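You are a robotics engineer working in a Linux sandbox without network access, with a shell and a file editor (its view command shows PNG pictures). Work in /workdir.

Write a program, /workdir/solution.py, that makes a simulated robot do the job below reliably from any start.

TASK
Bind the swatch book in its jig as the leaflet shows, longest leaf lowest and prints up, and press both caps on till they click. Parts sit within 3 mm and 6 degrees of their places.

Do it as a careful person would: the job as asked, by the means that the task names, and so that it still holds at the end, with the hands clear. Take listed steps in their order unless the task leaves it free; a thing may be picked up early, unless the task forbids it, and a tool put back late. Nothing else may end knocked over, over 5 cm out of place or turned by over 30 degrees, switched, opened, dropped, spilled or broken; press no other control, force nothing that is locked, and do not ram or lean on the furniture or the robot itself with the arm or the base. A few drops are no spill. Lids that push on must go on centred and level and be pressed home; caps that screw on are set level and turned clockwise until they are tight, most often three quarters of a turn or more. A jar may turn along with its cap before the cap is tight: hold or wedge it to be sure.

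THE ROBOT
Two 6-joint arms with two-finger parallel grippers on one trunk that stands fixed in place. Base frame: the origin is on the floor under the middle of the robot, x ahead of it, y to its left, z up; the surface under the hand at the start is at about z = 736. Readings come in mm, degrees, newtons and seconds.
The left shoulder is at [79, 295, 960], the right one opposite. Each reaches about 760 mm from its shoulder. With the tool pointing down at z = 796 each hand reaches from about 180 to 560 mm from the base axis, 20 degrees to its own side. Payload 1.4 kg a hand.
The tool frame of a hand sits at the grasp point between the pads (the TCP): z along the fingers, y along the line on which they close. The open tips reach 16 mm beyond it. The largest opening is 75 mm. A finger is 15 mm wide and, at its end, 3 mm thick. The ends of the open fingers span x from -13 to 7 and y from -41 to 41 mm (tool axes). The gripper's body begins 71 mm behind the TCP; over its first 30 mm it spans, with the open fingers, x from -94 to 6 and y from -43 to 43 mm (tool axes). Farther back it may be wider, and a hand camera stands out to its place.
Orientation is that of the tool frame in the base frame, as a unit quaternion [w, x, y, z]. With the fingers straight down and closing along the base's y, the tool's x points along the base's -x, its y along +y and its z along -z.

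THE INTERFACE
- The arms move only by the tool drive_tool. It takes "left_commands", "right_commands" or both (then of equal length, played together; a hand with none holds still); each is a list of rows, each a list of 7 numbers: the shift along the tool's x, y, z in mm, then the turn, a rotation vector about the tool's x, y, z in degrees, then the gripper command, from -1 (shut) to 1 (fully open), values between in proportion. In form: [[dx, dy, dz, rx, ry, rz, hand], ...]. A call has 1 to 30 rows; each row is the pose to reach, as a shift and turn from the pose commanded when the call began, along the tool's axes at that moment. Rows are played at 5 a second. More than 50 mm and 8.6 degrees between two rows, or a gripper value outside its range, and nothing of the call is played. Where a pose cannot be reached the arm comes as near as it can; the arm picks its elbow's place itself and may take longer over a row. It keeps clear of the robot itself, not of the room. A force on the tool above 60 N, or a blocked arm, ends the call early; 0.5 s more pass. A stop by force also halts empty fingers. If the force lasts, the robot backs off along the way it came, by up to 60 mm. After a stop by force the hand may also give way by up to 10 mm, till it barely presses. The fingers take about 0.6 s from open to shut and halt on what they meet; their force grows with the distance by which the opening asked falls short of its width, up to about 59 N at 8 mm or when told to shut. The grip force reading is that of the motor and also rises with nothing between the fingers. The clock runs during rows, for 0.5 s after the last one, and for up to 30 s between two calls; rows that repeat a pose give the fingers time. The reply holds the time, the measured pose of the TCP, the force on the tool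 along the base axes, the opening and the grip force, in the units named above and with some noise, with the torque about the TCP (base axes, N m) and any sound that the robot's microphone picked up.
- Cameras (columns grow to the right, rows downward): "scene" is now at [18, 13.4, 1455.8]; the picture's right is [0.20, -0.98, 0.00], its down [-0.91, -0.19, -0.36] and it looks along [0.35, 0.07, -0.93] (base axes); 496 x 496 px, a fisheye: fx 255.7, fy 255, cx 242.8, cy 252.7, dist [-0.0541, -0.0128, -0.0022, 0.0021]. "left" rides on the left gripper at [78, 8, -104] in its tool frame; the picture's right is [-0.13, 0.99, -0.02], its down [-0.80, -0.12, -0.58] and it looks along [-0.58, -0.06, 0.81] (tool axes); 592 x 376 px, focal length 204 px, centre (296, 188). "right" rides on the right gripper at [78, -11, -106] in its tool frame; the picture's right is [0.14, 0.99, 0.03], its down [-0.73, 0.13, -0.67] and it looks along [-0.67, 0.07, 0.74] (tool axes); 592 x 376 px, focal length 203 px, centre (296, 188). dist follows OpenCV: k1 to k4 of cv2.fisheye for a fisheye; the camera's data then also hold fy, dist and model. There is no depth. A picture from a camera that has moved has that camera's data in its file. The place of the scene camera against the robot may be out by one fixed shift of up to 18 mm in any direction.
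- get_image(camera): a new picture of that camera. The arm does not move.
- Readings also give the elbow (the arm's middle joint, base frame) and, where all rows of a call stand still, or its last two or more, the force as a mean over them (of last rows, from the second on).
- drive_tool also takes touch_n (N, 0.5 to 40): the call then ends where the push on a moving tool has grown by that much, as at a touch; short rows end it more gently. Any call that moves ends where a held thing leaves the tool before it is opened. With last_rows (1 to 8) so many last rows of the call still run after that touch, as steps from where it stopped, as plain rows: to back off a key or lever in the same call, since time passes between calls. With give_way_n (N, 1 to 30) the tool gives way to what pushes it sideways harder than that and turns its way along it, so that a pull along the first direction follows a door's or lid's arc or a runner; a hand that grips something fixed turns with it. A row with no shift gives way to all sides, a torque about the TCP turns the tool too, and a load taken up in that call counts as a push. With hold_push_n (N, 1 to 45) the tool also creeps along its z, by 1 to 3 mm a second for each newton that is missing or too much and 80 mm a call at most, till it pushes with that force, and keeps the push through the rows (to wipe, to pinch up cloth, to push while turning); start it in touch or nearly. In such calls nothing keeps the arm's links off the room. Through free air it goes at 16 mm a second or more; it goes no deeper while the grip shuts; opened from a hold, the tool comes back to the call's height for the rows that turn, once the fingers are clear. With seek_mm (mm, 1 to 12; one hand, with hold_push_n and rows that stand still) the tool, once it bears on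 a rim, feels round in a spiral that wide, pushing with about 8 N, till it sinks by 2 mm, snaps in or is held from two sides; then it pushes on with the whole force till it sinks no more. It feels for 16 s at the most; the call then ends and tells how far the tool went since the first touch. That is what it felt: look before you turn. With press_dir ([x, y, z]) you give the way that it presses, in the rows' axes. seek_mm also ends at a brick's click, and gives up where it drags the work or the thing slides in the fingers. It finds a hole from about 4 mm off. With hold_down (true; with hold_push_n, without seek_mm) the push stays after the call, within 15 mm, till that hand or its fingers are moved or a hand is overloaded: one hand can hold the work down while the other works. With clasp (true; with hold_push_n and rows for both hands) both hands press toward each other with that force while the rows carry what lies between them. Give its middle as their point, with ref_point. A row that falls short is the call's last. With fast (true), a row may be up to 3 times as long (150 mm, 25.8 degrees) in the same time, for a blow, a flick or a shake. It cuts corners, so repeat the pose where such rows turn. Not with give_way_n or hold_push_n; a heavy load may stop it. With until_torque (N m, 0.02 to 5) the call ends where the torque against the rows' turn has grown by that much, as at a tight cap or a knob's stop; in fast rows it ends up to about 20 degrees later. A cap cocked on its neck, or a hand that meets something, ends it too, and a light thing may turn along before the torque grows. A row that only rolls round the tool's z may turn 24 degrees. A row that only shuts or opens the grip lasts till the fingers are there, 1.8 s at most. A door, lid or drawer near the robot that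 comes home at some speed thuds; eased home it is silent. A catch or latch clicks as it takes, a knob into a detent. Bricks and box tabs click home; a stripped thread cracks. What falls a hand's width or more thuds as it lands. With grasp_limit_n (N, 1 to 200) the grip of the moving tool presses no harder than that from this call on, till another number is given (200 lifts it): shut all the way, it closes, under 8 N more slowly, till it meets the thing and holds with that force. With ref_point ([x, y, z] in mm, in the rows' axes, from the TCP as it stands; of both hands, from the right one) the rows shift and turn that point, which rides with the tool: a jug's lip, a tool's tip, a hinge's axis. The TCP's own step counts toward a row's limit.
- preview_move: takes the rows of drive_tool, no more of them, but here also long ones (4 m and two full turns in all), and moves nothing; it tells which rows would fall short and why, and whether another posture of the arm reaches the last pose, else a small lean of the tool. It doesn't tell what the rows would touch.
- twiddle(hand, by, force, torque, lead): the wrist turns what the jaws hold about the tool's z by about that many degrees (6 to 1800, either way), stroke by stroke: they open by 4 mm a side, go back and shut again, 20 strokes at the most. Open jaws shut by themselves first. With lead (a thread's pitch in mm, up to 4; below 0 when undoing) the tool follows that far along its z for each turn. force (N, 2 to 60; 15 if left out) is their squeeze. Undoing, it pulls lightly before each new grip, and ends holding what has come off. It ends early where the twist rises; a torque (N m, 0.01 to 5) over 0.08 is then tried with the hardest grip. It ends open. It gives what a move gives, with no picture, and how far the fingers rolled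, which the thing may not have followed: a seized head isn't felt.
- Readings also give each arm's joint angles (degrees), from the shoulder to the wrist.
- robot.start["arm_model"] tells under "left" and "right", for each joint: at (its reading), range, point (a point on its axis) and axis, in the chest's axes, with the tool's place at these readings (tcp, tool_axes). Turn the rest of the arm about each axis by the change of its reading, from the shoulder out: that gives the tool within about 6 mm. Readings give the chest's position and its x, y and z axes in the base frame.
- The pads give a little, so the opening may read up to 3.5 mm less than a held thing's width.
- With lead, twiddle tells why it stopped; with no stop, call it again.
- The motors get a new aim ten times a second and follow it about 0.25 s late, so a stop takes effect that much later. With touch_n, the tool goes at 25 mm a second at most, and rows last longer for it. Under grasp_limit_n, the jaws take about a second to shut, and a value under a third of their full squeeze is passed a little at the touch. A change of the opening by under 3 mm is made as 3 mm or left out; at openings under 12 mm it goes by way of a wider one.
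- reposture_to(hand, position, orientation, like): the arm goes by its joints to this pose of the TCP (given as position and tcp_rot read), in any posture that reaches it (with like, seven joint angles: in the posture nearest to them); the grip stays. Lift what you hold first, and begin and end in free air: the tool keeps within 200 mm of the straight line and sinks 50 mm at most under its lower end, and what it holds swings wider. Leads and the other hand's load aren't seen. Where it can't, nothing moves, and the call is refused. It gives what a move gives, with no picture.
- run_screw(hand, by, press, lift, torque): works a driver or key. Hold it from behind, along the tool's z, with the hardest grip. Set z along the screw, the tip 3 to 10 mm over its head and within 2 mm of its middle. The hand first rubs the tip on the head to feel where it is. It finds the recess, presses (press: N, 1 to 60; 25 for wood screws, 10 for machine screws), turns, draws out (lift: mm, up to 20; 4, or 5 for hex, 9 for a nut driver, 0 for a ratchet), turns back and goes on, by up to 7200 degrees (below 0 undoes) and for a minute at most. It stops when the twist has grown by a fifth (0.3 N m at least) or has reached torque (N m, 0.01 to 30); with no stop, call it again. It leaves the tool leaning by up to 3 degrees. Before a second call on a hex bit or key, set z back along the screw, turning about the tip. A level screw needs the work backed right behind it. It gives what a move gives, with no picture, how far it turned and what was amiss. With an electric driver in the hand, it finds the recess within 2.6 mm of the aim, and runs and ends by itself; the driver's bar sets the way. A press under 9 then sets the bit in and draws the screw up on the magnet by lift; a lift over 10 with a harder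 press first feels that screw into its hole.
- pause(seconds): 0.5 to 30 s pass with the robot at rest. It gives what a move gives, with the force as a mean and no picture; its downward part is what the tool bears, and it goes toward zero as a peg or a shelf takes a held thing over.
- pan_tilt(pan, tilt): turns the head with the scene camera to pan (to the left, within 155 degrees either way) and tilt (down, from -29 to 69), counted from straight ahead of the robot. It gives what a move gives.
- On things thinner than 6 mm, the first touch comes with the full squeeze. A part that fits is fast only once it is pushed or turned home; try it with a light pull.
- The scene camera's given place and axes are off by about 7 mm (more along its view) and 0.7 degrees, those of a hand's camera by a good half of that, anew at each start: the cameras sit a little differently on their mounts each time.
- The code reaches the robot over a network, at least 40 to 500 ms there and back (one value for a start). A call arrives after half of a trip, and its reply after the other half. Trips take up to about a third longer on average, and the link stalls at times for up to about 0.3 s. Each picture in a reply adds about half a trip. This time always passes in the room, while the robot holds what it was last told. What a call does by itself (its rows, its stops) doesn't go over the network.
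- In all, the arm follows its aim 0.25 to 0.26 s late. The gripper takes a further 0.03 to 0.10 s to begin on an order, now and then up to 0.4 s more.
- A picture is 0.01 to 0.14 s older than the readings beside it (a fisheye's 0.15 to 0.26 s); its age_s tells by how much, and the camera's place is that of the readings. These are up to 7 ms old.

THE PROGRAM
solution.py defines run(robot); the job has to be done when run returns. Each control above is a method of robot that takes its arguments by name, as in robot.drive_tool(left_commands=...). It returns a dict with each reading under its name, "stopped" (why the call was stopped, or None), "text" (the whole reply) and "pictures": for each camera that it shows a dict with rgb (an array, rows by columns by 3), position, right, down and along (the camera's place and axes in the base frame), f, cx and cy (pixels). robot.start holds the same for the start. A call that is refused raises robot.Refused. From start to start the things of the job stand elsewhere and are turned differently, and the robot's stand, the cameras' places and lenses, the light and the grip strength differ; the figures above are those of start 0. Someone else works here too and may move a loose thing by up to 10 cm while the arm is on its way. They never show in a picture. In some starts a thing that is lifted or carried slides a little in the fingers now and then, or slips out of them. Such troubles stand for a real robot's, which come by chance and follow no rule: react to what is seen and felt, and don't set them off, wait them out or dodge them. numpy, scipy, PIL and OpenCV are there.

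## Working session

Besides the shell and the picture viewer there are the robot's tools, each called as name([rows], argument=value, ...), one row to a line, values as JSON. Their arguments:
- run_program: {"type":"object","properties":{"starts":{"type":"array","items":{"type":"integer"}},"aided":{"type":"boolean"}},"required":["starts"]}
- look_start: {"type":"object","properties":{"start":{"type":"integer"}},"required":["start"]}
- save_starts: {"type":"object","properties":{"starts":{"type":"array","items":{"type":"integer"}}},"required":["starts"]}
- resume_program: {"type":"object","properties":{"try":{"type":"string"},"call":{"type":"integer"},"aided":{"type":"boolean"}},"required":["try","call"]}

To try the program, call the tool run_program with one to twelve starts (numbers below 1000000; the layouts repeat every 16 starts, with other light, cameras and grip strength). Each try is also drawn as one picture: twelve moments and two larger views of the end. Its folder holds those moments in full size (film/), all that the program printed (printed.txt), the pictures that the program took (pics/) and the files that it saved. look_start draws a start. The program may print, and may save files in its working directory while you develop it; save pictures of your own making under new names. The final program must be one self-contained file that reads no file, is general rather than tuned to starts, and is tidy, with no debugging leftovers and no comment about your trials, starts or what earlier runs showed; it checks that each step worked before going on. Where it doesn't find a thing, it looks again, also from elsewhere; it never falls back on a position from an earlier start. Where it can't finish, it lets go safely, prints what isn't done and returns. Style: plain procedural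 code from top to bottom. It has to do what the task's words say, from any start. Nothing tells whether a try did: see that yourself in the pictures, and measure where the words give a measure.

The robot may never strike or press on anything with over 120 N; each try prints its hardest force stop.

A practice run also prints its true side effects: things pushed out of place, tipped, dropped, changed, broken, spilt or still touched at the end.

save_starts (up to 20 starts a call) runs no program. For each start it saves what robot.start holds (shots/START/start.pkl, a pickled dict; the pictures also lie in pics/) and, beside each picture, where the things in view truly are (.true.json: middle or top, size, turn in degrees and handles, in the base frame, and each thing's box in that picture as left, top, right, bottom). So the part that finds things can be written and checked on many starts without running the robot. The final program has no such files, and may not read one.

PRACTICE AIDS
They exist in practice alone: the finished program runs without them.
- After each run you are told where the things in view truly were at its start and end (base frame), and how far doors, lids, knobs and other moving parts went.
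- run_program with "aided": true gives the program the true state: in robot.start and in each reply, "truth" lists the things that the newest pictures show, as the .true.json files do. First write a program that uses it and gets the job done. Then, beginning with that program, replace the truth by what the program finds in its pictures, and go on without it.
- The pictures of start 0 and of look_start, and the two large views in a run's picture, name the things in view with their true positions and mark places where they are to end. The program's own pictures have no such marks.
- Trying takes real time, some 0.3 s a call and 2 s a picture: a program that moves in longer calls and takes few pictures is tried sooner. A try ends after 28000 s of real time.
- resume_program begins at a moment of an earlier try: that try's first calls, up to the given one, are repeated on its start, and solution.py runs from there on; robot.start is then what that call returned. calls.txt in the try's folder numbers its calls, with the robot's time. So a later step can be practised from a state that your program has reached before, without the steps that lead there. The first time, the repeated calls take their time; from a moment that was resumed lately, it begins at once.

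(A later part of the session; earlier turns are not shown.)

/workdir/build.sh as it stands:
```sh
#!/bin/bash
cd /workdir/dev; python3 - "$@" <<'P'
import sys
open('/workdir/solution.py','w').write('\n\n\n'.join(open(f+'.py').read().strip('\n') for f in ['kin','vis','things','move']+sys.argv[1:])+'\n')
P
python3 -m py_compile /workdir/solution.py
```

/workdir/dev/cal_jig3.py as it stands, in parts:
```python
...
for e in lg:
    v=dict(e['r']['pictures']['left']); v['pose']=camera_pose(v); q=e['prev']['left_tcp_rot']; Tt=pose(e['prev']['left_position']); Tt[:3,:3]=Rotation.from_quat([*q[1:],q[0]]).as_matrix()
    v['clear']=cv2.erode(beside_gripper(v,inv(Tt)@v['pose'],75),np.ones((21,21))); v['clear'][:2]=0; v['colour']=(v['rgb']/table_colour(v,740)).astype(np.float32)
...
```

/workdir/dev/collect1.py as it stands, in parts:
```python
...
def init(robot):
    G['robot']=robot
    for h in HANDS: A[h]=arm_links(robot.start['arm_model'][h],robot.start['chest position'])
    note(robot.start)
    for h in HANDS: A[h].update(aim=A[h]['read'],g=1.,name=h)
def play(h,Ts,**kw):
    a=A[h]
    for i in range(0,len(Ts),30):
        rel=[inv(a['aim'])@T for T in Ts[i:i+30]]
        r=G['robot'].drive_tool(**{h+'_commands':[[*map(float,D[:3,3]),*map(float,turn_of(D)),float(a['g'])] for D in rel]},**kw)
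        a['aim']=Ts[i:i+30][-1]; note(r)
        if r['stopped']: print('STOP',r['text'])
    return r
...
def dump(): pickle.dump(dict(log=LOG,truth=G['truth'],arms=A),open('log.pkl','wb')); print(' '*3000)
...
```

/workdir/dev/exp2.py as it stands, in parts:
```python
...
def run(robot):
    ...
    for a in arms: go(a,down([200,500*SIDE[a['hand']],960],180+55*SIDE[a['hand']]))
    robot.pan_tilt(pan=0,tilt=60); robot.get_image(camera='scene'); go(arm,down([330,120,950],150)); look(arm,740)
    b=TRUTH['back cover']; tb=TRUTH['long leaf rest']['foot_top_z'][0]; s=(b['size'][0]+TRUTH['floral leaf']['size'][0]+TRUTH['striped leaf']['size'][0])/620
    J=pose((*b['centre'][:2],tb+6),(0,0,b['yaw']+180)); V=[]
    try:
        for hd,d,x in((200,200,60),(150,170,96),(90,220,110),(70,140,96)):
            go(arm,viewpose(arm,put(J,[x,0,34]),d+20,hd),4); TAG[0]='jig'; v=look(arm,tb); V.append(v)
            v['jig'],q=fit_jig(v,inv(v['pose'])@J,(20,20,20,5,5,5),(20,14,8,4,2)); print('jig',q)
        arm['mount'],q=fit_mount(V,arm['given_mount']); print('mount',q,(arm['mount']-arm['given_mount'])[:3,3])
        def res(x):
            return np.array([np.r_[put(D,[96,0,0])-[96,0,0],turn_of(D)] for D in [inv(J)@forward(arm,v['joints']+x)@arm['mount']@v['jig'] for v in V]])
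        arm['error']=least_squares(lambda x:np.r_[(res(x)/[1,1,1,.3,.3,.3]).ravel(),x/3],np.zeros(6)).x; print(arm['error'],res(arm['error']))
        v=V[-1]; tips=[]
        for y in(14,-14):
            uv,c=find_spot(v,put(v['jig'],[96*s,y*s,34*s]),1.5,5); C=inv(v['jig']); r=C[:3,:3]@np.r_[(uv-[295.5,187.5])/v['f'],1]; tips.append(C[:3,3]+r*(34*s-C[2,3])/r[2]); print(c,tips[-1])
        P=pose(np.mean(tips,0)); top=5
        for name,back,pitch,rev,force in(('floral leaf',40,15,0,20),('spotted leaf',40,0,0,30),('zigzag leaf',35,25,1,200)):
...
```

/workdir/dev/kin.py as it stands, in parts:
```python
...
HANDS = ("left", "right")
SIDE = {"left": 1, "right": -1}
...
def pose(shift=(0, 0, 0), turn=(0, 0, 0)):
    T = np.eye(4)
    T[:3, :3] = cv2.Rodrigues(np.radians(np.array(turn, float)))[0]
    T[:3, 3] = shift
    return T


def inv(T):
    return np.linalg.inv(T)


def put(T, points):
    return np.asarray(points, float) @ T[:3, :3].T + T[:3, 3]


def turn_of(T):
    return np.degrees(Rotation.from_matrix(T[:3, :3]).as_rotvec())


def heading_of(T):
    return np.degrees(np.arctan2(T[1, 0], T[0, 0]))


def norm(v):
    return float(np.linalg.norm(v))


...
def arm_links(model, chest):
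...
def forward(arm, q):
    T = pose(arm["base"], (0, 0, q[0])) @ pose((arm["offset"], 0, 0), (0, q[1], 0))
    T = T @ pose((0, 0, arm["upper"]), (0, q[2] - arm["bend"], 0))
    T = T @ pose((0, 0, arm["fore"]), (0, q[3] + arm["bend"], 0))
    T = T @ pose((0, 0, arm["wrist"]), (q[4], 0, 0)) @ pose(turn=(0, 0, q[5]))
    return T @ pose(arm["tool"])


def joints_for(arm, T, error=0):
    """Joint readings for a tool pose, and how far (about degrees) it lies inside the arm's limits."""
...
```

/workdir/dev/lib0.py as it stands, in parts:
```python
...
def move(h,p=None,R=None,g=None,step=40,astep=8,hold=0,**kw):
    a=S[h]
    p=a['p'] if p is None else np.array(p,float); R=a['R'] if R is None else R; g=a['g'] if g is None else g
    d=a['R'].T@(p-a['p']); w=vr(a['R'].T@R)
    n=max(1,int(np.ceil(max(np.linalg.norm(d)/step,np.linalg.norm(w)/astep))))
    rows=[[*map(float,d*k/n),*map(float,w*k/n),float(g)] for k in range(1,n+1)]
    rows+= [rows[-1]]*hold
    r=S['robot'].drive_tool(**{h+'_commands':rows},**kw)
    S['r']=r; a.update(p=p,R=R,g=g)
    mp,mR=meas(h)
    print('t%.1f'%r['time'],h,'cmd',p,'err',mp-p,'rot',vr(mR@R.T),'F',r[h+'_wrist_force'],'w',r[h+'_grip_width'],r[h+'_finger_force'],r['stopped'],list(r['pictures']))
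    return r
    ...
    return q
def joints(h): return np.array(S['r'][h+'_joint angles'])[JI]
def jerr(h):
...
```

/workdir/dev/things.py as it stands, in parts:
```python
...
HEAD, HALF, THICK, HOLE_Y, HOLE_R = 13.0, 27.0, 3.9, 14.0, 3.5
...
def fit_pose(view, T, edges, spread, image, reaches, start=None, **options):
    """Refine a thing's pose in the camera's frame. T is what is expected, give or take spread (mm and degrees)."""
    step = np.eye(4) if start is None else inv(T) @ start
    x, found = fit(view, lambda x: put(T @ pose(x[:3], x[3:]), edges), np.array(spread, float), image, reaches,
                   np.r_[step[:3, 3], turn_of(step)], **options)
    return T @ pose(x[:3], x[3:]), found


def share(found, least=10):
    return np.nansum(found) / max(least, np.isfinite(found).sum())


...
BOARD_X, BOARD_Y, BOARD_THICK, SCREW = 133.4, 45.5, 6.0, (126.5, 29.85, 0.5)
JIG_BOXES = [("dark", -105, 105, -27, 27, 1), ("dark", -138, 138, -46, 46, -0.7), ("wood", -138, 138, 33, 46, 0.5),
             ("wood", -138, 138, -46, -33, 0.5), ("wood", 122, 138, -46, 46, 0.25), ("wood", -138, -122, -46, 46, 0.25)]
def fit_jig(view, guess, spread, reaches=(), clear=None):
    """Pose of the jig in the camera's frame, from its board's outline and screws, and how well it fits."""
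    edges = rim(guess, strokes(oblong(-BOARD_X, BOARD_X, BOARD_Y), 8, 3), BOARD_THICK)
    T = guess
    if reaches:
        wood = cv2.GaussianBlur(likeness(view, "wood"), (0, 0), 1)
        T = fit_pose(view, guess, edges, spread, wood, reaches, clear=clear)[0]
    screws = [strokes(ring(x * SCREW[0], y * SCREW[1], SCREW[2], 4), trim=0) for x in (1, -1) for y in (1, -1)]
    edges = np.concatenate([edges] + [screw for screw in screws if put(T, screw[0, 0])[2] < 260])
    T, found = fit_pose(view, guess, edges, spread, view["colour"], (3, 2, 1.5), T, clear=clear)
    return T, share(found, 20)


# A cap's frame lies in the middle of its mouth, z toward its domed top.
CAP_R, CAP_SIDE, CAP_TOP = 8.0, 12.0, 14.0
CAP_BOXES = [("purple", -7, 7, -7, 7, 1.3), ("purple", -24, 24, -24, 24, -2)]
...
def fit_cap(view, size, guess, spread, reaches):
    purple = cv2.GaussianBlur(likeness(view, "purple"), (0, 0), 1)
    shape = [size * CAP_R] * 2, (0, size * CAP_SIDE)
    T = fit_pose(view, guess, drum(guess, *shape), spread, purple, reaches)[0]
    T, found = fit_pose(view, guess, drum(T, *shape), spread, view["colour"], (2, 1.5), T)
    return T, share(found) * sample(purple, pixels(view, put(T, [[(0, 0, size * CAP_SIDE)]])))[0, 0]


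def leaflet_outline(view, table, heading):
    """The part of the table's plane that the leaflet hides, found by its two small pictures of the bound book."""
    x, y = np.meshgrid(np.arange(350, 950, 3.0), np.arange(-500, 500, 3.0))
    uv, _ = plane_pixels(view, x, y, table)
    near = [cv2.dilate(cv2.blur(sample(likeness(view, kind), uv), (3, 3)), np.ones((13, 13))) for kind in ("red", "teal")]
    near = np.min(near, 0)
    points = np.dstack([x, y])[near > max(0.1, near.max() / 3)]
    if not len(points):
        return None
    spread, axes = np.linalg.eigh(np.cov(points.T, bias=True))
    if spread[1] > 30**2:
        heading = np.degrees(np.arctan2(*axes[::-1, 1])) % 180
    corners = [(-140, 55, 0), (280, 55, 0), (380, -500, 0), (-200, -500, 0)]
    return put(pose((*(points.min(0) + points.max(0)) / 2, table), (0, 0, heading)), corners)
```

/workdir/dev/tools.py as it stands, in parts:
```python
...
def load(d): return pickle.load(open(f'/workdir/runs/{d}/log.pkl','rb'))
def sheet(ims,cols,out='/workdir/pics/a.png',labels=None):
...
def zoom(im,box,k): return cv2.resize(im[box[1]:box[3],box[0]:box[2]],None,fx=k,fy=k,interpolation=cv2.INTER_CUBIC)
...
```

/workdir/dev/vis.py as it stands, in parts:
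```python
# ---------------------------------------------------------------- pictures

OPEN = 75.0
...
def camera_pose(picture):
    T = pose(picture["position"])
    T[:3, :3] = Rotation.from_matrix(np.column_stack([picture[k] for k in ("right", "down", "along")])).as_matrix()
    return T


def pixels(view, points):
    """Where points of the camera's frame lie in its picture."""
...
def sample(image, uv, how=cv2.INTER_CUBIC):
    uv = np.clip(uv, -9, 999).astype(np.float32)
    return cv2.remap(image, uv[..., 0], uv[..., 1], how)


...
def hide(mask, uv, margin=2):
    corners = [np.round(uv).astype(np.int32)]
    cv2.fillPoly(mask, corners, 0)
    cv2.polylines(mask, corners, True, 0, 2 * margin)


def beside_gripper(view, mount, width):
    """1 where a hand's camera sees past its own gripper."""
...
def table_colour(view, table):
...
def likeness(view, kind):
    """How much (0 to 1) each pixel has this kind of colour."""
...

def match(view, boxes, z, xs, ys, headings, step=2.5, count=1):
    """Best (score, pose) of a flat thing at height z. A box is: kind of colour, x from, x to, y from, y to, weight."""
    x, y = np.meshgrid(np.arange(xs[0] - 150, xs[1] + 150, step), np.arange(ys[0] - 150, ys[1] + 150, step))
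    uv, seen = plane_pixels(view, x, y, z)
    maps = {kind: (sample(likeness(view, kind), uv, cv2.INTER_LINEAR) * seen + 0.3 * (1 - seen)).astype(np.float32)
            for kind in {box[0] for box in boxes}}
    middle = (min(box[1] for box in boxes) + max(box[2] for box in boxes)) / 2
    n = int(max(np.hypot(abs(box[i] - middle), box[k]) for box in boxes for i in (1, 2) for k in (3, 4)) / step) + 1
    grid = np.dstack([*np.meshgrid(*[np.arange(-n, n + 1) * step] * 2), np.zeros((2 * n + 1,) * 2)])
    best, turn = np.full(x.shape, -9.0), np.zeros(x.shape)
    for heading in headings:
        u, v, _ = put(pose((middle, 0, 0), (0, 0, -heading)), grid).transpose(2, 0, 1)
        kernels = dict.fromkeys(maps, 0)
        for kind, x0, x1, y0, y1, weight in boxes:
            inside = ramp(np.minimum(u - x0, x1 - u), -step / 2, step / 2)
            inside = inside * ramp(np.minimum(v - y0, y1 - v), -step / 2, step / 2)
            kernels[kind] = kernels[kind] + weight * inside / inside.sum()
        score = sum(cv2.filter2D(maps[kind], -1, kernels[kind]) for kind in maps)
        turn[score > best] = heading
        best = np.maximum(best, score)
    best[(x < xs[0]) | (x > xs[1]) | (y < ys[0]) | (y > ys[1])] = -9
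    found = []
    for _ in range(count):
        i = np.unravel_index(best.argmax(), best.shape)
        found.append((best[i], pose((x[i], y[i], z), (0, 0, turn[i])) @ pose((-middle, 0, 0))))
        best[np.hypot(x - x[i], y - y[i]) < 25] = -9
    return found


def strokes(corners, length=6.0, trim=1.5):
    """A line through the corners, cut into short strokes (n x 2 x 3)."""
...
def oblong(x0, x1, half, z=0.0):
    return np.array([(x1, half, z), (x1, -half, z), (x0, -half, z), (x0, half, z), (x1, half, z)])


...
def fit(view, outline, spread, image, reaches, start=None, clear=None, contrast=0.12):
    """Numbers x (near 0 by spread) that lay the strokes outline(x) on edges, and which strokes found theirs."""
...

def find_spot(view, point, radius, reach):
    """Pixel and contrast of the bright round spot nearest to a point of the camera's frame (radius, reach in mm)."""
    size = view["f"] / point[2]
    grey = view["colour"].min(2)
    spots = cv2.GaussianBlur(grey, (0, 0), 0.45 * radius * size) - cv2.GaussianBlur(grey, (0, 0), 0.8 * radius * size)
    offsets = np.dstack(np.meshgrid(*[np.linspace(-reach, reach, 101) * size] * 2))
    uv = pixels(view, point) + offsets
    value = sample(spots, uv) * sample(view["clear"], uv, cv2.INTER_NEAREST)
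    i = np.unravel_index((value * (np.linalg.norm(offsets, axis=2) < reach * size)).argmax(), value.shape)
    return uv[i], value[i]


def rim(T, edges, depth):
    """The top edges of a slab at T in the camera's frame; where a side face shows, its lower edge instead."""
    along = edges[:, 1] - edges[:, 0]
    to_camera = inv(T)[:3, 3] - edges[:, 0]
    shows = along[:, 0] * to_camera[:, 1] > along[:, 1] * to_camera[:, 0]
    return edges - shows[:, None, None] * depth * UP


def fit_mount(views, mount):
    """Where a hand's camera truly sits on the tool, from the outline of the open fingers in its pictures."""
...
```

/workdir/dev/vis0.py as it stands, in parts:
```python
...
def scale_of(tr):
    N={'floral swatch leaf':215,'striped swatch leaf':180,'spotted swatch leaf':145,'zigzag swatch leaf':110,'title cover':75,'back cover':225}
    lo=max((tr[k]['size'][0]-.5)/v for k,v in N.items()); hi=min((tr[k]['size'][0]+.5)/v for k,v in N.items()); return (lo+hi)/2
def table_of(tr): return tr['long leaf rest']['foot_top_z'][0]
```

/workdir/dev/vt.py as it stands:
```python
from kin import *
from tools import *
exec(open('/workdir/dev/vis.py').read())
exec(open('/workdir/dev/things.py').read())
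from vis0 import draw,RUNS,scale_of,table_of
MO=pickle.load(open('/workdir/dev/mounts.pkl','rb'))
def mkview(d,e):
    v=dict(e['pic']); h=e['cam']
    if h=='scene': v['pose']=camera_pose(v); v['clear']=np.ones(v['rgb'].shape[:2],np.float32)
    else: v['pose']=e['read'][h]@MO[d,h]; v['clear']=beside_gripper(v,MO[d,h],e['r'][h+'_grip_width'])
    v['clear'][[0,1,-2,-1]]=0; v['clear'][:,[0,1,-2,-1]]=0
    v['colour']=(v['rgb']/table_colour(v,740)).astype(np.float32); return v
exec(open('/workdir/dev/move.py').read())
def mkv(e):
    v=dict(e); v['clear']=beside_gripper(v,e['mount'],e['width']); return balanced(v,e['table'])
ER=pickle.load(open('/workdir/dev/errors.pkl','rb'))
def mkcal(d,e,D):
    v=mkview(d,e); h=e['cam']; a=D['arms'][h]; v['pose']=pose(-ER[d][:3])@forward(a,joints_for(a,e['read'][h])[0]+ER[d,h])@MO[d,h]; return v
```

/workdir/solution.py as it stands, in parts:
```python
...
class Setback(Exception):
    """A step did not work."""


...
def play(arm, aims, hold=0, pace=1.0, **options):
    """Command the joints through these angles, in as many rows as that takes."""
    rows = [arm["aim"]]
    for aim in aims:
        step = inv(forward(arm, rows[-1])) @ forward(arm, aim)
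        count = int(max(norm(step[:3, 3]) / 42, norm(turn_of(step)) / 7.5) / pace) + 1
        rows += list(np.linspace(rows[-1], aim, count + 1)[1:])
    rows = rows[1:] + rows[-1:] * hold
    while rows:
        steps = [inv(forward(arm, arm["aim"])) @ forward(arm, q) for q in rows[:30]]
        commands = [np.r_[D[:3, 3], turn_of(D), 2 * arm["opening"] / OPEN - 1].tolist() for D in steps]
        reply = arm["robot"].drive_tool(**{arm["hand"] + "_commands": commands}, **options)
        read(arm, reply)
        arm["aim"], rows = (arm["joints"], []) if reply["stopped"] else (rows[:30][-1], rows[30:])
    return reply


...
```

```bash
cd /workdir/dev && python3 - <<'E'
s=open('vis.py').read()
a=s.index('def find_spot'); b=s.index('def rim(')
s=s[:a]+s[b:]
s=s.replace('''def match(view''','''def soft(view, kind):
    return cv2.GaussianBlur(likeness(view, kind), (0, 0), 1)


def match(view''')
open('vis.py','w').write(s)
s=open('things.py').read()
s=s.replace('''        wood = cv2.GaussianBlur(likeness(view, "wood"), (0, 0), 1)
        T = fit_pose(view, guess, edges, spread, wood,''','''        T = fit_pose(view, guess, edges, spread, soft(view, "wood"),''').replace('cv2.GaussianBlur(likeness(view, "purple"), (0, 0), 1)','soft(view, "purple")')
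s=s.replace('''# A cap's frame''','''# The back cover: half its length and width, its thickness; its posts' place from its middle and their height.
COVER_X, COVER_Y, COVER_THICK, POST_X, POST_TOP = 112.5, 30.0, 5.0, 96.0, 34.0


def fit_cover(view):
    """Pose of the back cover in the jig's frame, and its size."""
    edges = strokes(oblong(-COVER_X, COVER_X, COVER_Y), 10, 3)
    x, found = fit(view, lambda x: put(view["jig"] @ pose((x[0], x[1], 6), (0, 0, x[2])), (1 + x[3]) * edges),
                   np.array([8, 8, 4, 0.05]), soft(view, "dark"), (14, 8, 4, 3, 2))
    return pose((x[0], x[1], 0), (0, 0, x[2])), 1 + x[3], share(found)


def find_tip(views, point, reach):
    """The shiny tip of a post near a point of the jig's frame, and how much it stands out."""
    points = point + np.stack(np.meshgrid(*[np.arange(-r, r + 0.1, 0.2) for r in reach]), -1)
    points, shine = points.reshape(len(points), -1, 3), 0
    for view in views:
        grey, mm = view["colour"].min(2), view["f"] / put(view["jig"], point)[2]
        spots = (cv2.GaussianBlur(grey, (0, 0), 0.7 * mm) - cv2.GaussianBlur(grey, (0, 0), 1.2 * mm)) * view["clear"]
        shine = shine + sample(spots, pixels(view, put(view["jig"], points))) / len(views)
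    return points.reshape(-1, 3)[shine.argmax()], shine.max()


# A cap's frame''')
s=s.replace('''def leaflet_outline''','''def spot_cap(view, size, near, radius):
    x, y, z = near
    T = match(view, CAP_BOXES, z + 8, (x - radius, x + radius), (y - radius, y + radius), [0], 1.5)[0][1]
    seen, quality = fit_cap(view, size, inv(view["pose"]) @ T @ pose((0, 0, -8)), (9, 9, 4, 0.5, 0.5, 0.01), (6, 3))
    return view["pose"] @ seen, quality


def leaflet_outline''')
open('things.py','w').write(s)
E
cat > move.py <<'E'
# ---------------------------------------------------------------- moving and looking

TIP = 15.7  # the fingertips' reach beyond the TCP
# Per joint: how far friction keeps it behind its command (going down, going up), the run-up from which it comes to
# rest repeatably, its range, and its stiffness in N mm a radian.
TRAIL = np.array([[-0.35, -1.8, -0.7, -0.7, -0.8, -0.75], [0.35, 1.35, 0.7, 0.6, 0.8, 0.75]])
RUN_UP = np.array([0.7, 0.9, 0.7, -1.7, 1.7, 1.0])
RANGE = np.array([[-140, -85, 10, -89, -89, -119.5], [140, 110, 165, 89, 89, 119.5]])
STIFFNESS = np.array([80, 76, 76, 11, 10, 10]) * 1000.0


class Setback(Exception):
    """A step did not work."""


def read(arm, reply):
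    hand, side = arm["hand"], SIDE[arm["hand"]]
    swing, lift, _, elbow, pitch, lean, roll = reply[hand + "_joint angles"]
    T = forward(arm, [-side * swing, lift, elbow, pitch, side * (90 - lean), -side * roll])
    T[:3, 3] = reply[hand + "_position"]
    arm.update(joints=joints_for(arm, T)[0], width=reply[hand + "_grip_width"], force=reply[hand + "_wrist_force"])


def new_arm(robot, hand):
    arm = arm_links(robot.start["arm_model"][hand], robot.start["chest position"])
    arm.update(robot=robot, hand=hand, error=np.zeros(6), trail=TRAIL.copy(), opening=OPEN, parked=False)
    read(arm, robot.start)
    mount = inv(tool(arm)) @ camera_pose(robot.start["pictures"][hand])
    arm.update(aim=arm["joints"], given_mount=mount, mount=mount)
    return arm


def tool(arm):
    return forward(arm, arm["joints"] + arm["error"])


def reaches(arm, T, margin=2):
    return joints_for(arm, T, arm["error"])[1] > margin


def raised(T, height):
    return pose((0, 0, height)) @ T


def tool_at(place, heading, pitch=0, roll=0):
    """The tool with its fingertips at a place and its camera toward heading; pitch brings the camera overhead."""
    return pose(place, (0, 0, heading)) @ pose(turn=(180 + roll, 0, 0)) @ pose(turn=(0, pitch, 0)) @ pose((0, 0, -TIP))


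def bearing(arm, point):
    return np.degrees(np.arctan2(*(point - arm["base"])[1::-1]))


def leaned(arm, T, pivot, lean):
    """T tipped about a pivot toward the arm, which lets the arm reach farther."""
    return pose(pivot, put(pose(turn=(0, 0, bearing(arm, pivot))), (0, -lean, 0))) @ pose(-pivot) @ T


def play(arm, aims, hold=0, **options):
    """Command the joints through these angles, in as many rows as that takes."""
    rows = [arm["aim"]]
    for aim in np.clip(aims, *RANGE):
        step = inv(forward(arm, rows[-1])) @ forward(arm, aim)
        rows += list(np.linspace(rows[-1], aim, int(max(norm(step[:3, 3]) / 42, norm(turn_of(step)) / 7.5)) + 2)[1:])
    rows = rows[1:] + rows[-1:] * hold
    while rows:
        steps = [inv(forward(arm, arm["aim"])) @ forward(arm, q) for q in rows[:30]]
        commands = [np.r_[D[:3, 3], turn_of(D), 2 * arm["opening"] / OPEN - 1].tolist() for D in steps]
        reply = arm["robot"].drive_tool(**{arm["hand"] + "_commands": commands}, **options)
        read(arm, reply)
        arm.update(aim=arm["joints"] if reply["stopped"] else rows[:30][-1], parked=False)
        if reply["stopped"]:
            raise Setback(reply["stopped"])
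        rows = rows[30:]
    return reply


def follow(arm, poses, hold=0):
    """Bring the tool through these poses, each joint commanded ahead by as much as it trails."""
    last, lead, aims = arm["joints"], arm["aim"] - arm["joints"], []
    for T in poses:
        q = joints_for(arm, T, arm["error"])[0]
        last, lead = q, np.clip(lead + 12 * (q - last), *arm["trail"])
        aims.append(q + lead)
    return play(arm, aims, hold)


def between(A, B, part):
    T = A @ pose(turn=part * turn_of(inv(A) @ B))
    T[:3, 3] += part * (B - A)[:3, 3]
    return T


def eased(count):
    return (1 - np.cos(np.linspace(0, np.pi, int(count) + 5)[1:])) / 2


def line(A, B):
    return [between(A, B, part) for part in eased(max(norm((B - A)[:3, 3]) / 15, norm(turn_of(inv(A) @ B)) / 4))]


def move(arm, T):
    follow(arm, line(tool(arm), T), 3)


def settle(arm, T):
    """Come down to a pose with every joint taking its run-up, and note how far each then trails."""
    q = joints_for(arm, T, arm["error"])[0]
    follow(arm, line(tool(arm), forward(arm, q - RUN_UP + arm["error"])), 1)
    move(arm, T)
    side = (RUN_UP > 0).astype(int), range(6)
    arm["trail"][side] = np.clip(arm["trail"][side] + 0.6 * (q - arm["joints"]), TRAIL[side] - 1, TRAIL[side] + 1)


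def travel(arm, T, height):
    """Up to a height, round the arm's base and down to a pose; what the hand holds stays level on the way."""
    ends = [raised(X, max(0, height - X[2, 3])) for X in (tool(arm), T)]
    slants = [inv(pose(X[:3, 3] * [1, 1, 0], (0, 0, heading_of(X)))) @ X for X in ends]
    first, last = (joints_for(arm, X)[0] for X in ends)
    way = line(tool(arm), ends[0]) if tool(arm)[2, 3] < height else []
    for part in eased(abs(last - first).max() / 4):
        X = forward(arm, first + part * (last - first))
        way.append(pose(X[:3, 3] * [1, 1, 0], (0, 0, heading_of(X))) @ between(*slants, part))
    follow(arm, way + (line(ends[1], T) if T[2, 3] < height else []), 3)


def grip_to(arm, opening, **options):
    arm["opening"] = min(opening, OPEN)
    play(arm, [arm["aim"]], 1 if opening else 4, **options)


def balanced(view, table):
    view["clear"] = np.pad(view["clear"][2:-2, 2:-2], 2)
    view["colour"] = (view["rgb"] / table_colour(view, table)).astype(np.float32)
    return view


def look(job, arm):
    view = dict(job["robot"].get_image(camera=arm["hand"])["pictures"][arm["hand"]])
    arm["joints"] = joints_for(arm, camera_pose(view) @ inv(arm["given_mount"]))[0]
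    view.update(joints=arm["joints"], pose=tool(arm) @ arm["mount"],
                clear=beside_gripper(view, arm["mount"], arm["width"]))
    return balanced(view, job["table"])


def park(job, arm):
    if not arm["parked"]:
        side = SIDE[arm["hand"]]
        travel(arm, tool_at((200, 500 * side, job["table"] + 200), 180 + 55 * side), job["table"] + 120)
        arm["parked"] = True


def go(job, arm, T):
    """Travel clear of the things on the table, with the other arm out of the way."""
    for other in job["arms"]:
        if other is not arm:
            park(job, other)
    travel(arm, T, job["table"] + 85)


def lookout(arm, point, heading, height, back=35, pitch=15):
    """The tool pose in reach, most like the one asked for, from which the hand's camera looks down on a point."""
    choices = itertools.product(range(-12, 61, 3), range(-180, 180, 10))
    for lean, turn in sorted(choices, key=lambda c: 4 * abs(c[0]) + abs(c[1])):
        T = leaned(arm, pose(point, (0, 0, heading + turn)) @ tool_at((-back, 0, height), 0, pitch), point, lean)
        if reaches(arm, T, 3):
            return T
    raise Setback("out of reach")


def survey(job):
    """The whole table as the head's camera sees it."""
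    for arm in job["arms"]:
        park(job, arm)
    view = dict(job["robot"].get_image(camera="scene")["pictures"]["scene"])
    view.update(pose=job["head_error"] @ camera_pose(view), clear=np.ones(view["rgb"].shape[:2], np.float32))
    if job["leaflet"] is not None:
        hide(view["clear"], pixels(view, put(inv(view["pose"]), job["leaflet"])))
    return balanced(view, job["table"])
E
python3 - <<'E'
s=open('/workdir/dev/things.py').read()
s=s.replace("corners = [(-140, 55, 0), (280, 55, 0), (380, -500, 0), (-200, -500, 0)]","corners = strokes([(-135, 50, 0), (270, 50, 0), (400, -500, 0), (-220, -500, 0), (-135, 50, 0)], 50, 0)[:, 0]")
open('/workdir/dev/things.py','w').write(s)
E
cat > setup.py <<'E'
# ---------------------------------------------------------------- getting to know the place


def find_jig(job):
    for pan, tilt in (0, 60), (20, 55), (-20, 55), (0, 68):
        job["robot"].pan_tilt(pan=pan, tilt=tilt)
        view = survey(job)
        T = match(view, JIG_BOXES, job["table"] + 8, (200, 750), (-400, 400), range(0, 180, 3), 3)[0][1]
        view["jig"], quality = fit_jig(view, inv(view["pose"]) @ T, (10, 10, 5, 0.3, 0.3, 4), (4, 2))
        if quality > 0.5:
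            T = view["pose"] @ view["jig"]
            job["jig"] = pose(T[:3, 3], (0, 0, heading_of(T)))
            return view
    raise Setback("the jig was not found")


def look_at_jig(job, arm, T):
    go(job, arm, T)
    view = look(job, arm)
    x, y, z = job["jig"][:3, 3]
    T = match(view, JIG_BOXES, z, (x - 50, x + 50), (y - 50, y + 50), heading_of(job["jig"]) + np.arange(-12, 13, 3))
    view["jig"], quality = fit_jig(view, inv(view["pose"]) @ T[0][1], (20, 20, 20, 5, 5, 5), (18, 12, 8, 4, 2))
    say('jig view', arm['hand'], quality)  #D
    return [view] if quality > 0.55 else []


def calibrate(job, scene):
    """The jig is level and of known size: views of it tell by how much each arm's joints and cameras read wrong."""
    middle, sightings = job["jig"][:3, 3], []
    for arm in job["arms"][::-1]:
        views = []
        for turn, height in (100, 70), (35, 130), (-35, 70), (-100, 130), (0, 100), (70, 100), (-70, 100):
            if len(views) < 4:
                views += look_at_jig(job, arm, lookout(arm, middle, 180 + bearing(arm, middle) + turn, height, -10, 8))
        if len(views) < 3:
            raise Setback("the jig was not seen from close by")
        arm["mount"], quality = fit_mount(views, arm["given_mount"])
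        say('mount', quality, (arm['mount'] - arm['given_mount'])[:3, 3])  #D
        sightings += [(arm, view) for view in views]

    def misfit(x):
        job["jig"] = pose(middle + x[12:15], (0, 0, heading_of(scene["pose"] @ scene["jig"]) + x[15]))
        job["arms"][0]["error"], job["arms"][1]["error"] = x[:6], x[6:12]
        gaps = [inv(job["jig"]) @ forward(arm, view["joints"] + arm["error"]) @ arm["mount"] @ view["jig"]
                for arm, view in sightings]
        spread = 2 * [0.5, 1.6, 2.4, 2.7, 1.4, 2] + [8, 8, 10, 0.5]
        return np.concatenate([np.r_[D[:3, 3] / 2, turn_of(D) / 0.6] for D in gaps] + [x / spread])

    x = least_squares(misfit, np.zeros(16), loss="soft_l1").x
    say('calib', x, misfit(x).std())  #D
    misfit(x)
    job["table"] = job["jig"][2, 3] - BOARD_THICK
    seen = scene["pose"] @ scene["jig"]
    job["head_error"] = job["jig"] @ inv(pose(seen[:3, 3], (0, 0, heading_of(seen))))
    scene["pose"] = job["head_error"] @ scene["pose"]
    job["leaflet"] = leaflet_outline(scene, job["table"], heading_of(job["jig"]))


def nearest_arm(job, point):
    return min(job["arms"], key=lambda arm: norm(arm["base"] - point))


def find_posts(job):
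    """Measure the posts' tips against the jig, at whichever end of it they stand, and from them the size of the set."""
    for _ in range(4):
        point, heading = put(job["jig"], (POST_X, 0, POST_TOP)), heading_of(job["jig"])
        arm = nearest_arm(job, point)
        views = []
        for height, back, pitch in (60, 40, 15), (30, 10, 20), (30, 45, 15), (30, 75, 20):
            views += look_at_jig(job, arm, lookout(arm, point, heading, height, back, pitch))
        if len(views) >= 3:
            cover, size, quality = fit_cover(views[0])
            (a, shine_a), (b, shine_b) = [find_tip(views, put(cover, size * np.array([POST_X, y, POST_TOP])), (7, 6, 9))
                                          for y in (HOLE_Y, -HOLE_Y)]
            say('cover', cover[:2, 3], heading_of(cover), size, quality, 'tips', a, b, shine_a, shine_b, norm(a - b))  #D
            if min(shine_a, shine_b) > 0.02 and abs(norm(a - b) / size - 2 * HOLE_Y) < 3:
                job["size"] = norm(a - b) / 27.5
                job["posts"] = pose((a + b) / 2, (0, 0, heading_of(cover)))
                return
        job["jig"] = job["jig"] @ pose(turn=(0, 0, 180))
    raise Setback("the posts were not found")
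E
cat > dbg.py <<'E'
import pickle
np.set_printoptions(precision=2, suppress=True, linewidth=170)
LOG=[]; TRUTH={}; SPY=[]
def say(*a):
    t=' '.join('%.3g'%x if isinstance(x,(float,np.floating)) and abs(x)<100 else str(np.round(x,1) if isinstance(x,(float,np.floating)) else x) for x in a); print('#%d'%SPY[0].n,t)
    if LOG: LOG[-1].setdefault('said',[]).append(t)
def six(D): return np.r_[D[:3,3],turn_of(D)].round(1)
class Spy:
    def __init__(s,robot): s.r=robot; s.start=robot.start; s.Refused=robot.Refused; s.n=0; s.note(robot.start); SPY.append(s)
    def note(s,r):
        for t in r.get('truth',[]): TRUTH[t['name'].replace(' swatch','') if t['name']!='post cap' else ('cap',*t['centre'][:2])]=t
    def __getattr__(s,k):
        def f(**kw):
            r=getattr(s.r,k)(**kw); s.n+=1; s.note(r); s.last=r
            ex=[l for l in r['text'].split('\n') if not l.startswith(('time','left_','right_','chest','head pan','left joints allow','right joints allow'))]
            if k!='get_image' and ex: say('REPLY',ex)
            return r
        return f
_look=look; _survey=survey; JOB=[]
def look(job,arm):
    v=_look(job,arm); v.update(hand=arm['hand'],mount=arm['mount'],width=arm['width'],table=job['table'],n=SPY[0].n,truth=SPY[0].last.get('truth')); LOG.append(v); return v
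def survey(job):
    JOB[:]=[job]; v=_survey(job); v.update(hand='scene',table=job['table'],n=SPY[0].n,truth=SPY[0].last.get('truth')); LOG.append(v); return v
_run=run
def run(robot):
    try: _run(Spy(robot))
    finally:
        job={k:v for k,v in JOB[0].items() if k not in('robot','scene')}; job['arms']=[{k:v for k,v in a.items() if k!='robot'} for a in job['arms']]
        log=[{k:x for k,x in v.items() if k not in('colour','clear')} for v in LOG]
        for v in log: v['rgb']=cv2.imencode('.png',v['rgb'])[1]
        pickle.dump(dict(log=log,truth=TRUTH,job=job),open('log.pkl','wb')); print(' '*3000)
E
cat > job.py <<'E'
def run(robot):
    job = {"robot": robot, "arms": [new_arm(robot, hand) for hand in HANDS], "table": 740.0, "head_error": np.eye(4),
           "leaflet": None}
    calibrate(job, find_jig(job))
    find_posts(job)
E
../build.sh setup job dbg; df -h /workdir | tail -1; du -sh ../runs
```

```text
/dev/vda        252G  3.4G   78G   5% /
574M	../runs
```

run_program(starts=[11,13,15,7], aided=true)

```text
start 11: the program ran to its end; ended at 84 s after 30 calls; force stops 0; side effects: none; picture: runs/013_start11/film.png
truly, at the start (base frame, mm): floral swatch leaf middle [490.0, 263.0, 771.0], turned -67.0 degrees; striped swatch leaf middle [450.0, -300.0, 771.0], turned 111.0 degrees; spotted swatch leaf middle [572.0, 298.0, 771.0], turned -67.0 degrees; zigzag swatch leaf middle [394.0, 239.0, 771.0], turned -80.0 degrees; title cover middle [539.0, -267.0, 771.0], turned -56.0 degrees; post cap middle [351.0, 10.0, 756.0], turned -2.0 degrees; post cap middle [754.0, -247.0, 756.0], turned 69.0 degrees; short leaf rest middle [494.0, -284.0, 759.0], turned -69.0 degrees; long leaf rest middle [490.0, 263.0,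 759.0], turned -67.0 degrees
truly, at the end (base frame, mm): floral swatch leaf middle [490.0, 263.0, 771.0], turned -67.0 degrees; striped swatch leaf middle [450.0, -300.0, 771.0], turned 111.0 degrees; spotted swatch leaf middle [572.0, 298.0, 771.0], turned -67.0 degrees; zigzag swatch leaf middle [394.0, 239.0, 771.0], turned -80.0 degrees; title cover middle [539.0, -267.0, 771.0], turned -56.0 degrees; post cap middle [351.0, 10.0, 756.0], turned -2.0 degrees; back cover middle [484.0, 0.0, 776.0], turned -98.0 degrees; long leaf rest middle [490.0, 263.0, 759.0], turned -67.0 degrees; short leaf rest middle [494.0, -284.0, 759.0], turned -69.0 degrees; leaflet middle [823.0, 38.0, 890.0], turned -97.0 degrees

start 13: the program ran to its end; ended at 90 s after 30 calls; force stops 0; side effects: none; picture: runs/013_start13/film.png
truly, at the start (base frame, mm): floral swatch leaf middle [538.0, 334.0, 767.0], turned -68.0 degrees; striped swatch leaf middle [493.0, -352.0, 766.0], turned 100.0 degrees; spotted swatch leaf middle [624.0, 369.0, 767.0], turned -68.0 degrees; zigzag swatch leaf middle [430.0, 289.0, 767.0], turned -49.0 degrees; title cover middle [575.0, -346.0, 766.0], turned 117.0 degrees; post cap middle [578.0, -81.0, 752.0], turned -166.0 degrees; post cap middle [524.0, -201.0, 752.0], turned -107.0 degrees; short leaf rest middle [538.0, -362.0, 755.0], turned -63.0 degrees; long leaf rest middle [538.0, 334.0, 755.0], turned -68.0 degrees
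truly, at the end (base frame, mm): floral swatch leaf middle [538.0, 334.0, 767.0], turned -68.0 degrees; striped swatch leaf middle [493.0, -352.0, 766.0], turned 100.0 degrees; spotted swatch leaf middle [624.0, 369.0, 767.0], turned -68.0 degrees; zigzag swatch leaf middle [430.0, 289.0, 767.0], turned -49.0 degrees; title cover middle [575.0, -346.0, 766.0], turned 117.0 degrees; post cap middle [578.0, -81.0, 752.0], turned -166.0 degrees; post cap middle [524.0, -201.0, 752.0], turned -107.0 degrees; back cover middle [528.0, 3.0, 767.0], turned -93.0 degrees; long leaf rest middle [538.0, 334.0, 755.0], turned -68.0 degrees; leaflet middle [822.0, -44.0, 876.0], turned -83.0 degrees; short leaf rest middle [538.0, -362.0, 755.0], turned -63.0 degrees

start 15: the program ran to its end; ended at 102 s after 35 calls; force stops 0; side effects: none; picture: runs/013_start15/film.png
truly, at the start (base frame, mm): floral swatch leaf middle [529.0, 156.0, 757.0], turned -70.0 degrees; striped swatch leaf middle [421.0, -378.0, 757.0], turned 73.0 degrees; spotted swatch leaf middle [613.0, 187.0, 757.0], turned -70.0 degrees; zigzag swatch leaf middle [444.0, 126.0, 757.0], turned -70.0 degrees; title cover middle [510.0, -408.0, 757.0], turned -108.0 degrees; post cap middle [598.0, -326.0, 741.0], turned -83.0 degrees; post cap middle [389.0, -105.0, 741.0], turned -170.0 degrees; short leaf rest middle [465.0, -391.0, 744.0], turned -107.0 degrees; long leaf rest middle [529.0, 156.0, 744.0], turned -70.0 degrees
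truly, at the end (base frame, mm): floral swatch leaf middle [529.0, 156.0, 757.0], turned -70.0 degrees; striped swatch leaf middle [421.0, -378.0, 757.0], turned 73.0 degrees; spotted swatch leaf middle [613.0, 187.0, 757.0], turned -70.0 degrees; zigzag swatch leaf middle [444.0, 126.0, 757.0], turned -70.0 degrees; title cover middle [510.0, -408.0, 757.0], turned -108.0 degrees; post cap middle [598.0, -326.0, 741.0], turned -83.0 degrees; post cap middle [389.0, -105.0, 741.0], turned -170.0 degrees; back cover middle [530.0, -109.0, 762.0], turned -93.0 degrees; long leaf rest middle [529.0, 156.0, 744.0], turned -70.0 degrees; short leaf rest middle [465.0, -391.0, 744.0], turned -107.0 degrees; leaflet middle [843.0, -230.0, 871.0], turned -101.0 degrees

start 7: the program ran to its end; ended at 97 s after 31 calls; force stops 0; side effects: none; picture: runs/013_start7/film.png
truly, at the start (base frame, mm): floral swatch leaf middle [390.0, 205.0, 753.0], turned -84.0 degrees; striped swatch leaf middle [365.0, -394.0, 754.0], turned 124.0 degrees; spotted swatch leaf middle [476.0, 214.0, 753.0], turned -84.0 degrees; zigzag swatch leaf middle [327.0, 161.0, 753.0], turned -75.0 degrees; title cover middle [451.0, -346.0, 754.0], turned 125.0 degrees; post cap middle [361.0, -201.0, 739.0], turned -78.0 degrees; post cap middle [610.0, -286.0, 739.0], turned 99.0 degrees; back cover middle [433.0, -65.0, 754.0], turned -87.0 degrees; short leaf rest middle [414.0, -375.0, 742.0], turned -54.0 degrees; long leaf rest middle [408.0, 185.0, 741.0], turned -74.0 degrees
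truly, at the end (base frame, mm): floral swatch leaf middle [390.0, 205.0, 753.0], turned -84.0 degrees; striped swatch leaf middle [365.0, -394.0, 754.0], turned 124.0 degrees; spotted swatch leaf middle [476.0, 214.0, 753.0], turned -84.0 degrees; zigzag swatch leaf middle [327.0, 161.0, 753.0], turned -75.0 degrees; title cover middle [451.0, -346.0, 754.0], turned 125.0 degrees; back cover middle [433.0, -65.0, 754.0], turned -87.0 degrees; long leaf rest middle [408.0, 185.0, 741.0], turned -74.0 degrees; short leaf rest middle [414.0, -375.0, 742.0], turned -54.0 degrees; leaflet middle [749.0, 42.0, 861.0], turned -90.0 degrees
```

```bash
cd /workdir && for d in runs/013_*; do echo $d; grep 'jig view' $d/printed.txt | awk '{printf "%s ",$5}'; echo; cut -c1-400 $d/printed.txt | grep -v '^ *$' | grep -v 'jig view'; done
```

```text
runs/013_start11
0.848 0.773 0.77 0.916 0.848 0.92 0.688 0.936 0.954 0.941 0.963 0.97 
#13 mount 1 [-0.93  2.06 -3.16]
#22 mount 1 [  6.25   4.29 -12.4 ]
#22 calib [-2.24 -1.25  1.55 -2.78 -2.35  1.52 -0.48  0.5  -0.05  2.48  1.79 -0.94  6.27 -9.21 -2.75 -0.1 ] 1.74
#30 cover [-7.11  1.67] -5.4 1.05 0.889 tips [94.07  6.22 40.24] [ 91.11 -22.61  36.84] 0.193 0.198 29.2
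runs/013_start13
0.929 0.986 0.783 0.935 0.917 0.898 0.892 0.971 0.941 0.986 1 0.886 
#13 mount 1 [-0.86 -2.04 -4.77]
#22 mount 1 [-2.49 -0.53  0.48]
#22 calib [-1.08 -0.34 -0.25 -1.11 -2.93 -3.38  0.27  0.09 -0.83 -0.16  1.56 -1.77  5.19 -2.8  -3.03 -0.19] 0.699
#30 cover [ 2.22 -0.16] -0.139 0.966 1 tips [94.36 13.33 31.23] [ 94.49 -14.31  32.63] 0.192 0.193 27.7
runs/013_start15
0.772 0.881 0.709 0.89 0.776 0.832 1 0.757 0.795 0.756 0.747 0.7 
#13 mount 1 [4.42 1.77 0.5 ]
#24 mount 1 [-4.69 -1.95  7.57]
#24 calib [-0.46 -0.83  0.7  -1.04 -0.33  3.1  -0.82  0.41 -0.19  1.91  0.63  1.91 14.66  4.11 -1.29  0.05] 1.08
#35 cover [8.78 9.58] 2.43 1.07 0.929 tips [112.46  29.24  36.87] [113.52  -1.    35.47] 0.161 0.155 30.3
runs/013_start7
0.947 0.937 0.754 1 0.829 0.9 1 0.99 0.989 1 1 0.874 
#13 mount 1 [-3.34  2.11  3.72]
#23 mount 1 [-1.92  0.01 -4.95]
#23 calib [-0.29  0.12 -0.13  0.23 -0.54  4.59 -0.05 -0.81  1.1  -0.57  1.18  6.61 -0.34  2.5  -4.64  0.21] 0.948
#31 cover [ 1.17 -0.14] -0.228 0.919 0.875 tips [89.42 13.18 28.04] [ 89.32 -13.35  30.04] 0.128 0.152 26.6
```

```bash
cd /workdir/dev
python3 - <<'E'
s=open('vt.py').read()
a=s.index('def mkv('); b=s.index('ER=pickle')
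s=s[:a]+'''def mkv(e):
    v=dict(e); v['rgb']=cv2.imdecode(e['rgb'],1)
    v['clear']=beside_gripper(v,e['mount'],e['width']) if 'mount' in e else np.ones(v['rgb'].shape[:2],np.float32); return balanced(v,e['table'])
def dots(v,P,box,k=3,col=(0,255,0),r=16):
    "zoomed crop box=(cx,cy,w,h) with camera-frame points P"
    o=(int(np.clip(box[0]-box[2]/2,0,v['rgb'].shape[1]-box[2])),int(np.clip(box[1]-box[3]/2,0,v['rgb'].shape[0]-box[3]))); im=zoom(v['rgb'],(*o,o[0]+box[2],o[1]+box[3]),k)
    for p in pixels(v,np.reshape(P,(-1,3))): cv2.circle(im,tuple((((p-o+.5)*k-.5)*16).astype(int).tolist()),r,col,-1,cv2.LINE_AA,4)
    return im
'''+s[b:]
open('vt.py','w').write(s)
from vt import *
I=[];L=[]
for d in('013_start11','013_start15','013_start7'):
    D=load(d); print(scale_of(D['truth']),table_of(D['truth']),D['job']['table'])
    for e in D['log'][-4:]:
        v=mkv(e); P=put(v['jig'],np.vstack([strokes(oblong(-BOARD_X,BOARD_X,BOARD_Y),8,3).mean(1),put(D['job']['posts'],D['job']['size']*np.array([[0,13.75,0],[0,-13.75,0]]))]))
        I.append(dots(v,P,(296,140,190,280),1.7)); L.append(inv(v['jig'])[:3,3].round())
sheet(I,6,labels=L)
E
```

```text
Traceback (most recent call last):
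  File "<stdin>", line 16, in <module>
  File "/workdir/dev/vis0.py", line 49, in scale_of
    lo=max((tr[k]['size'][0]-.5)/v for k,v in N.items()); hi=min((tr[k]['size'][0]+.5)/v for k,v in N.items()); return (lo+hi)/2
  File "/workdir/dev/vis0.py", line 49, in <genexpr>
    lo=max((tr[k]['size'][0]-.5)/v for k,v in N.items()); hi=min((tr[k]['size'][0]+.5)/v for k,v in N.items()); return (lo+hi)/2
            ~~^^^
KeyError: 'floral swatch leaf'
```

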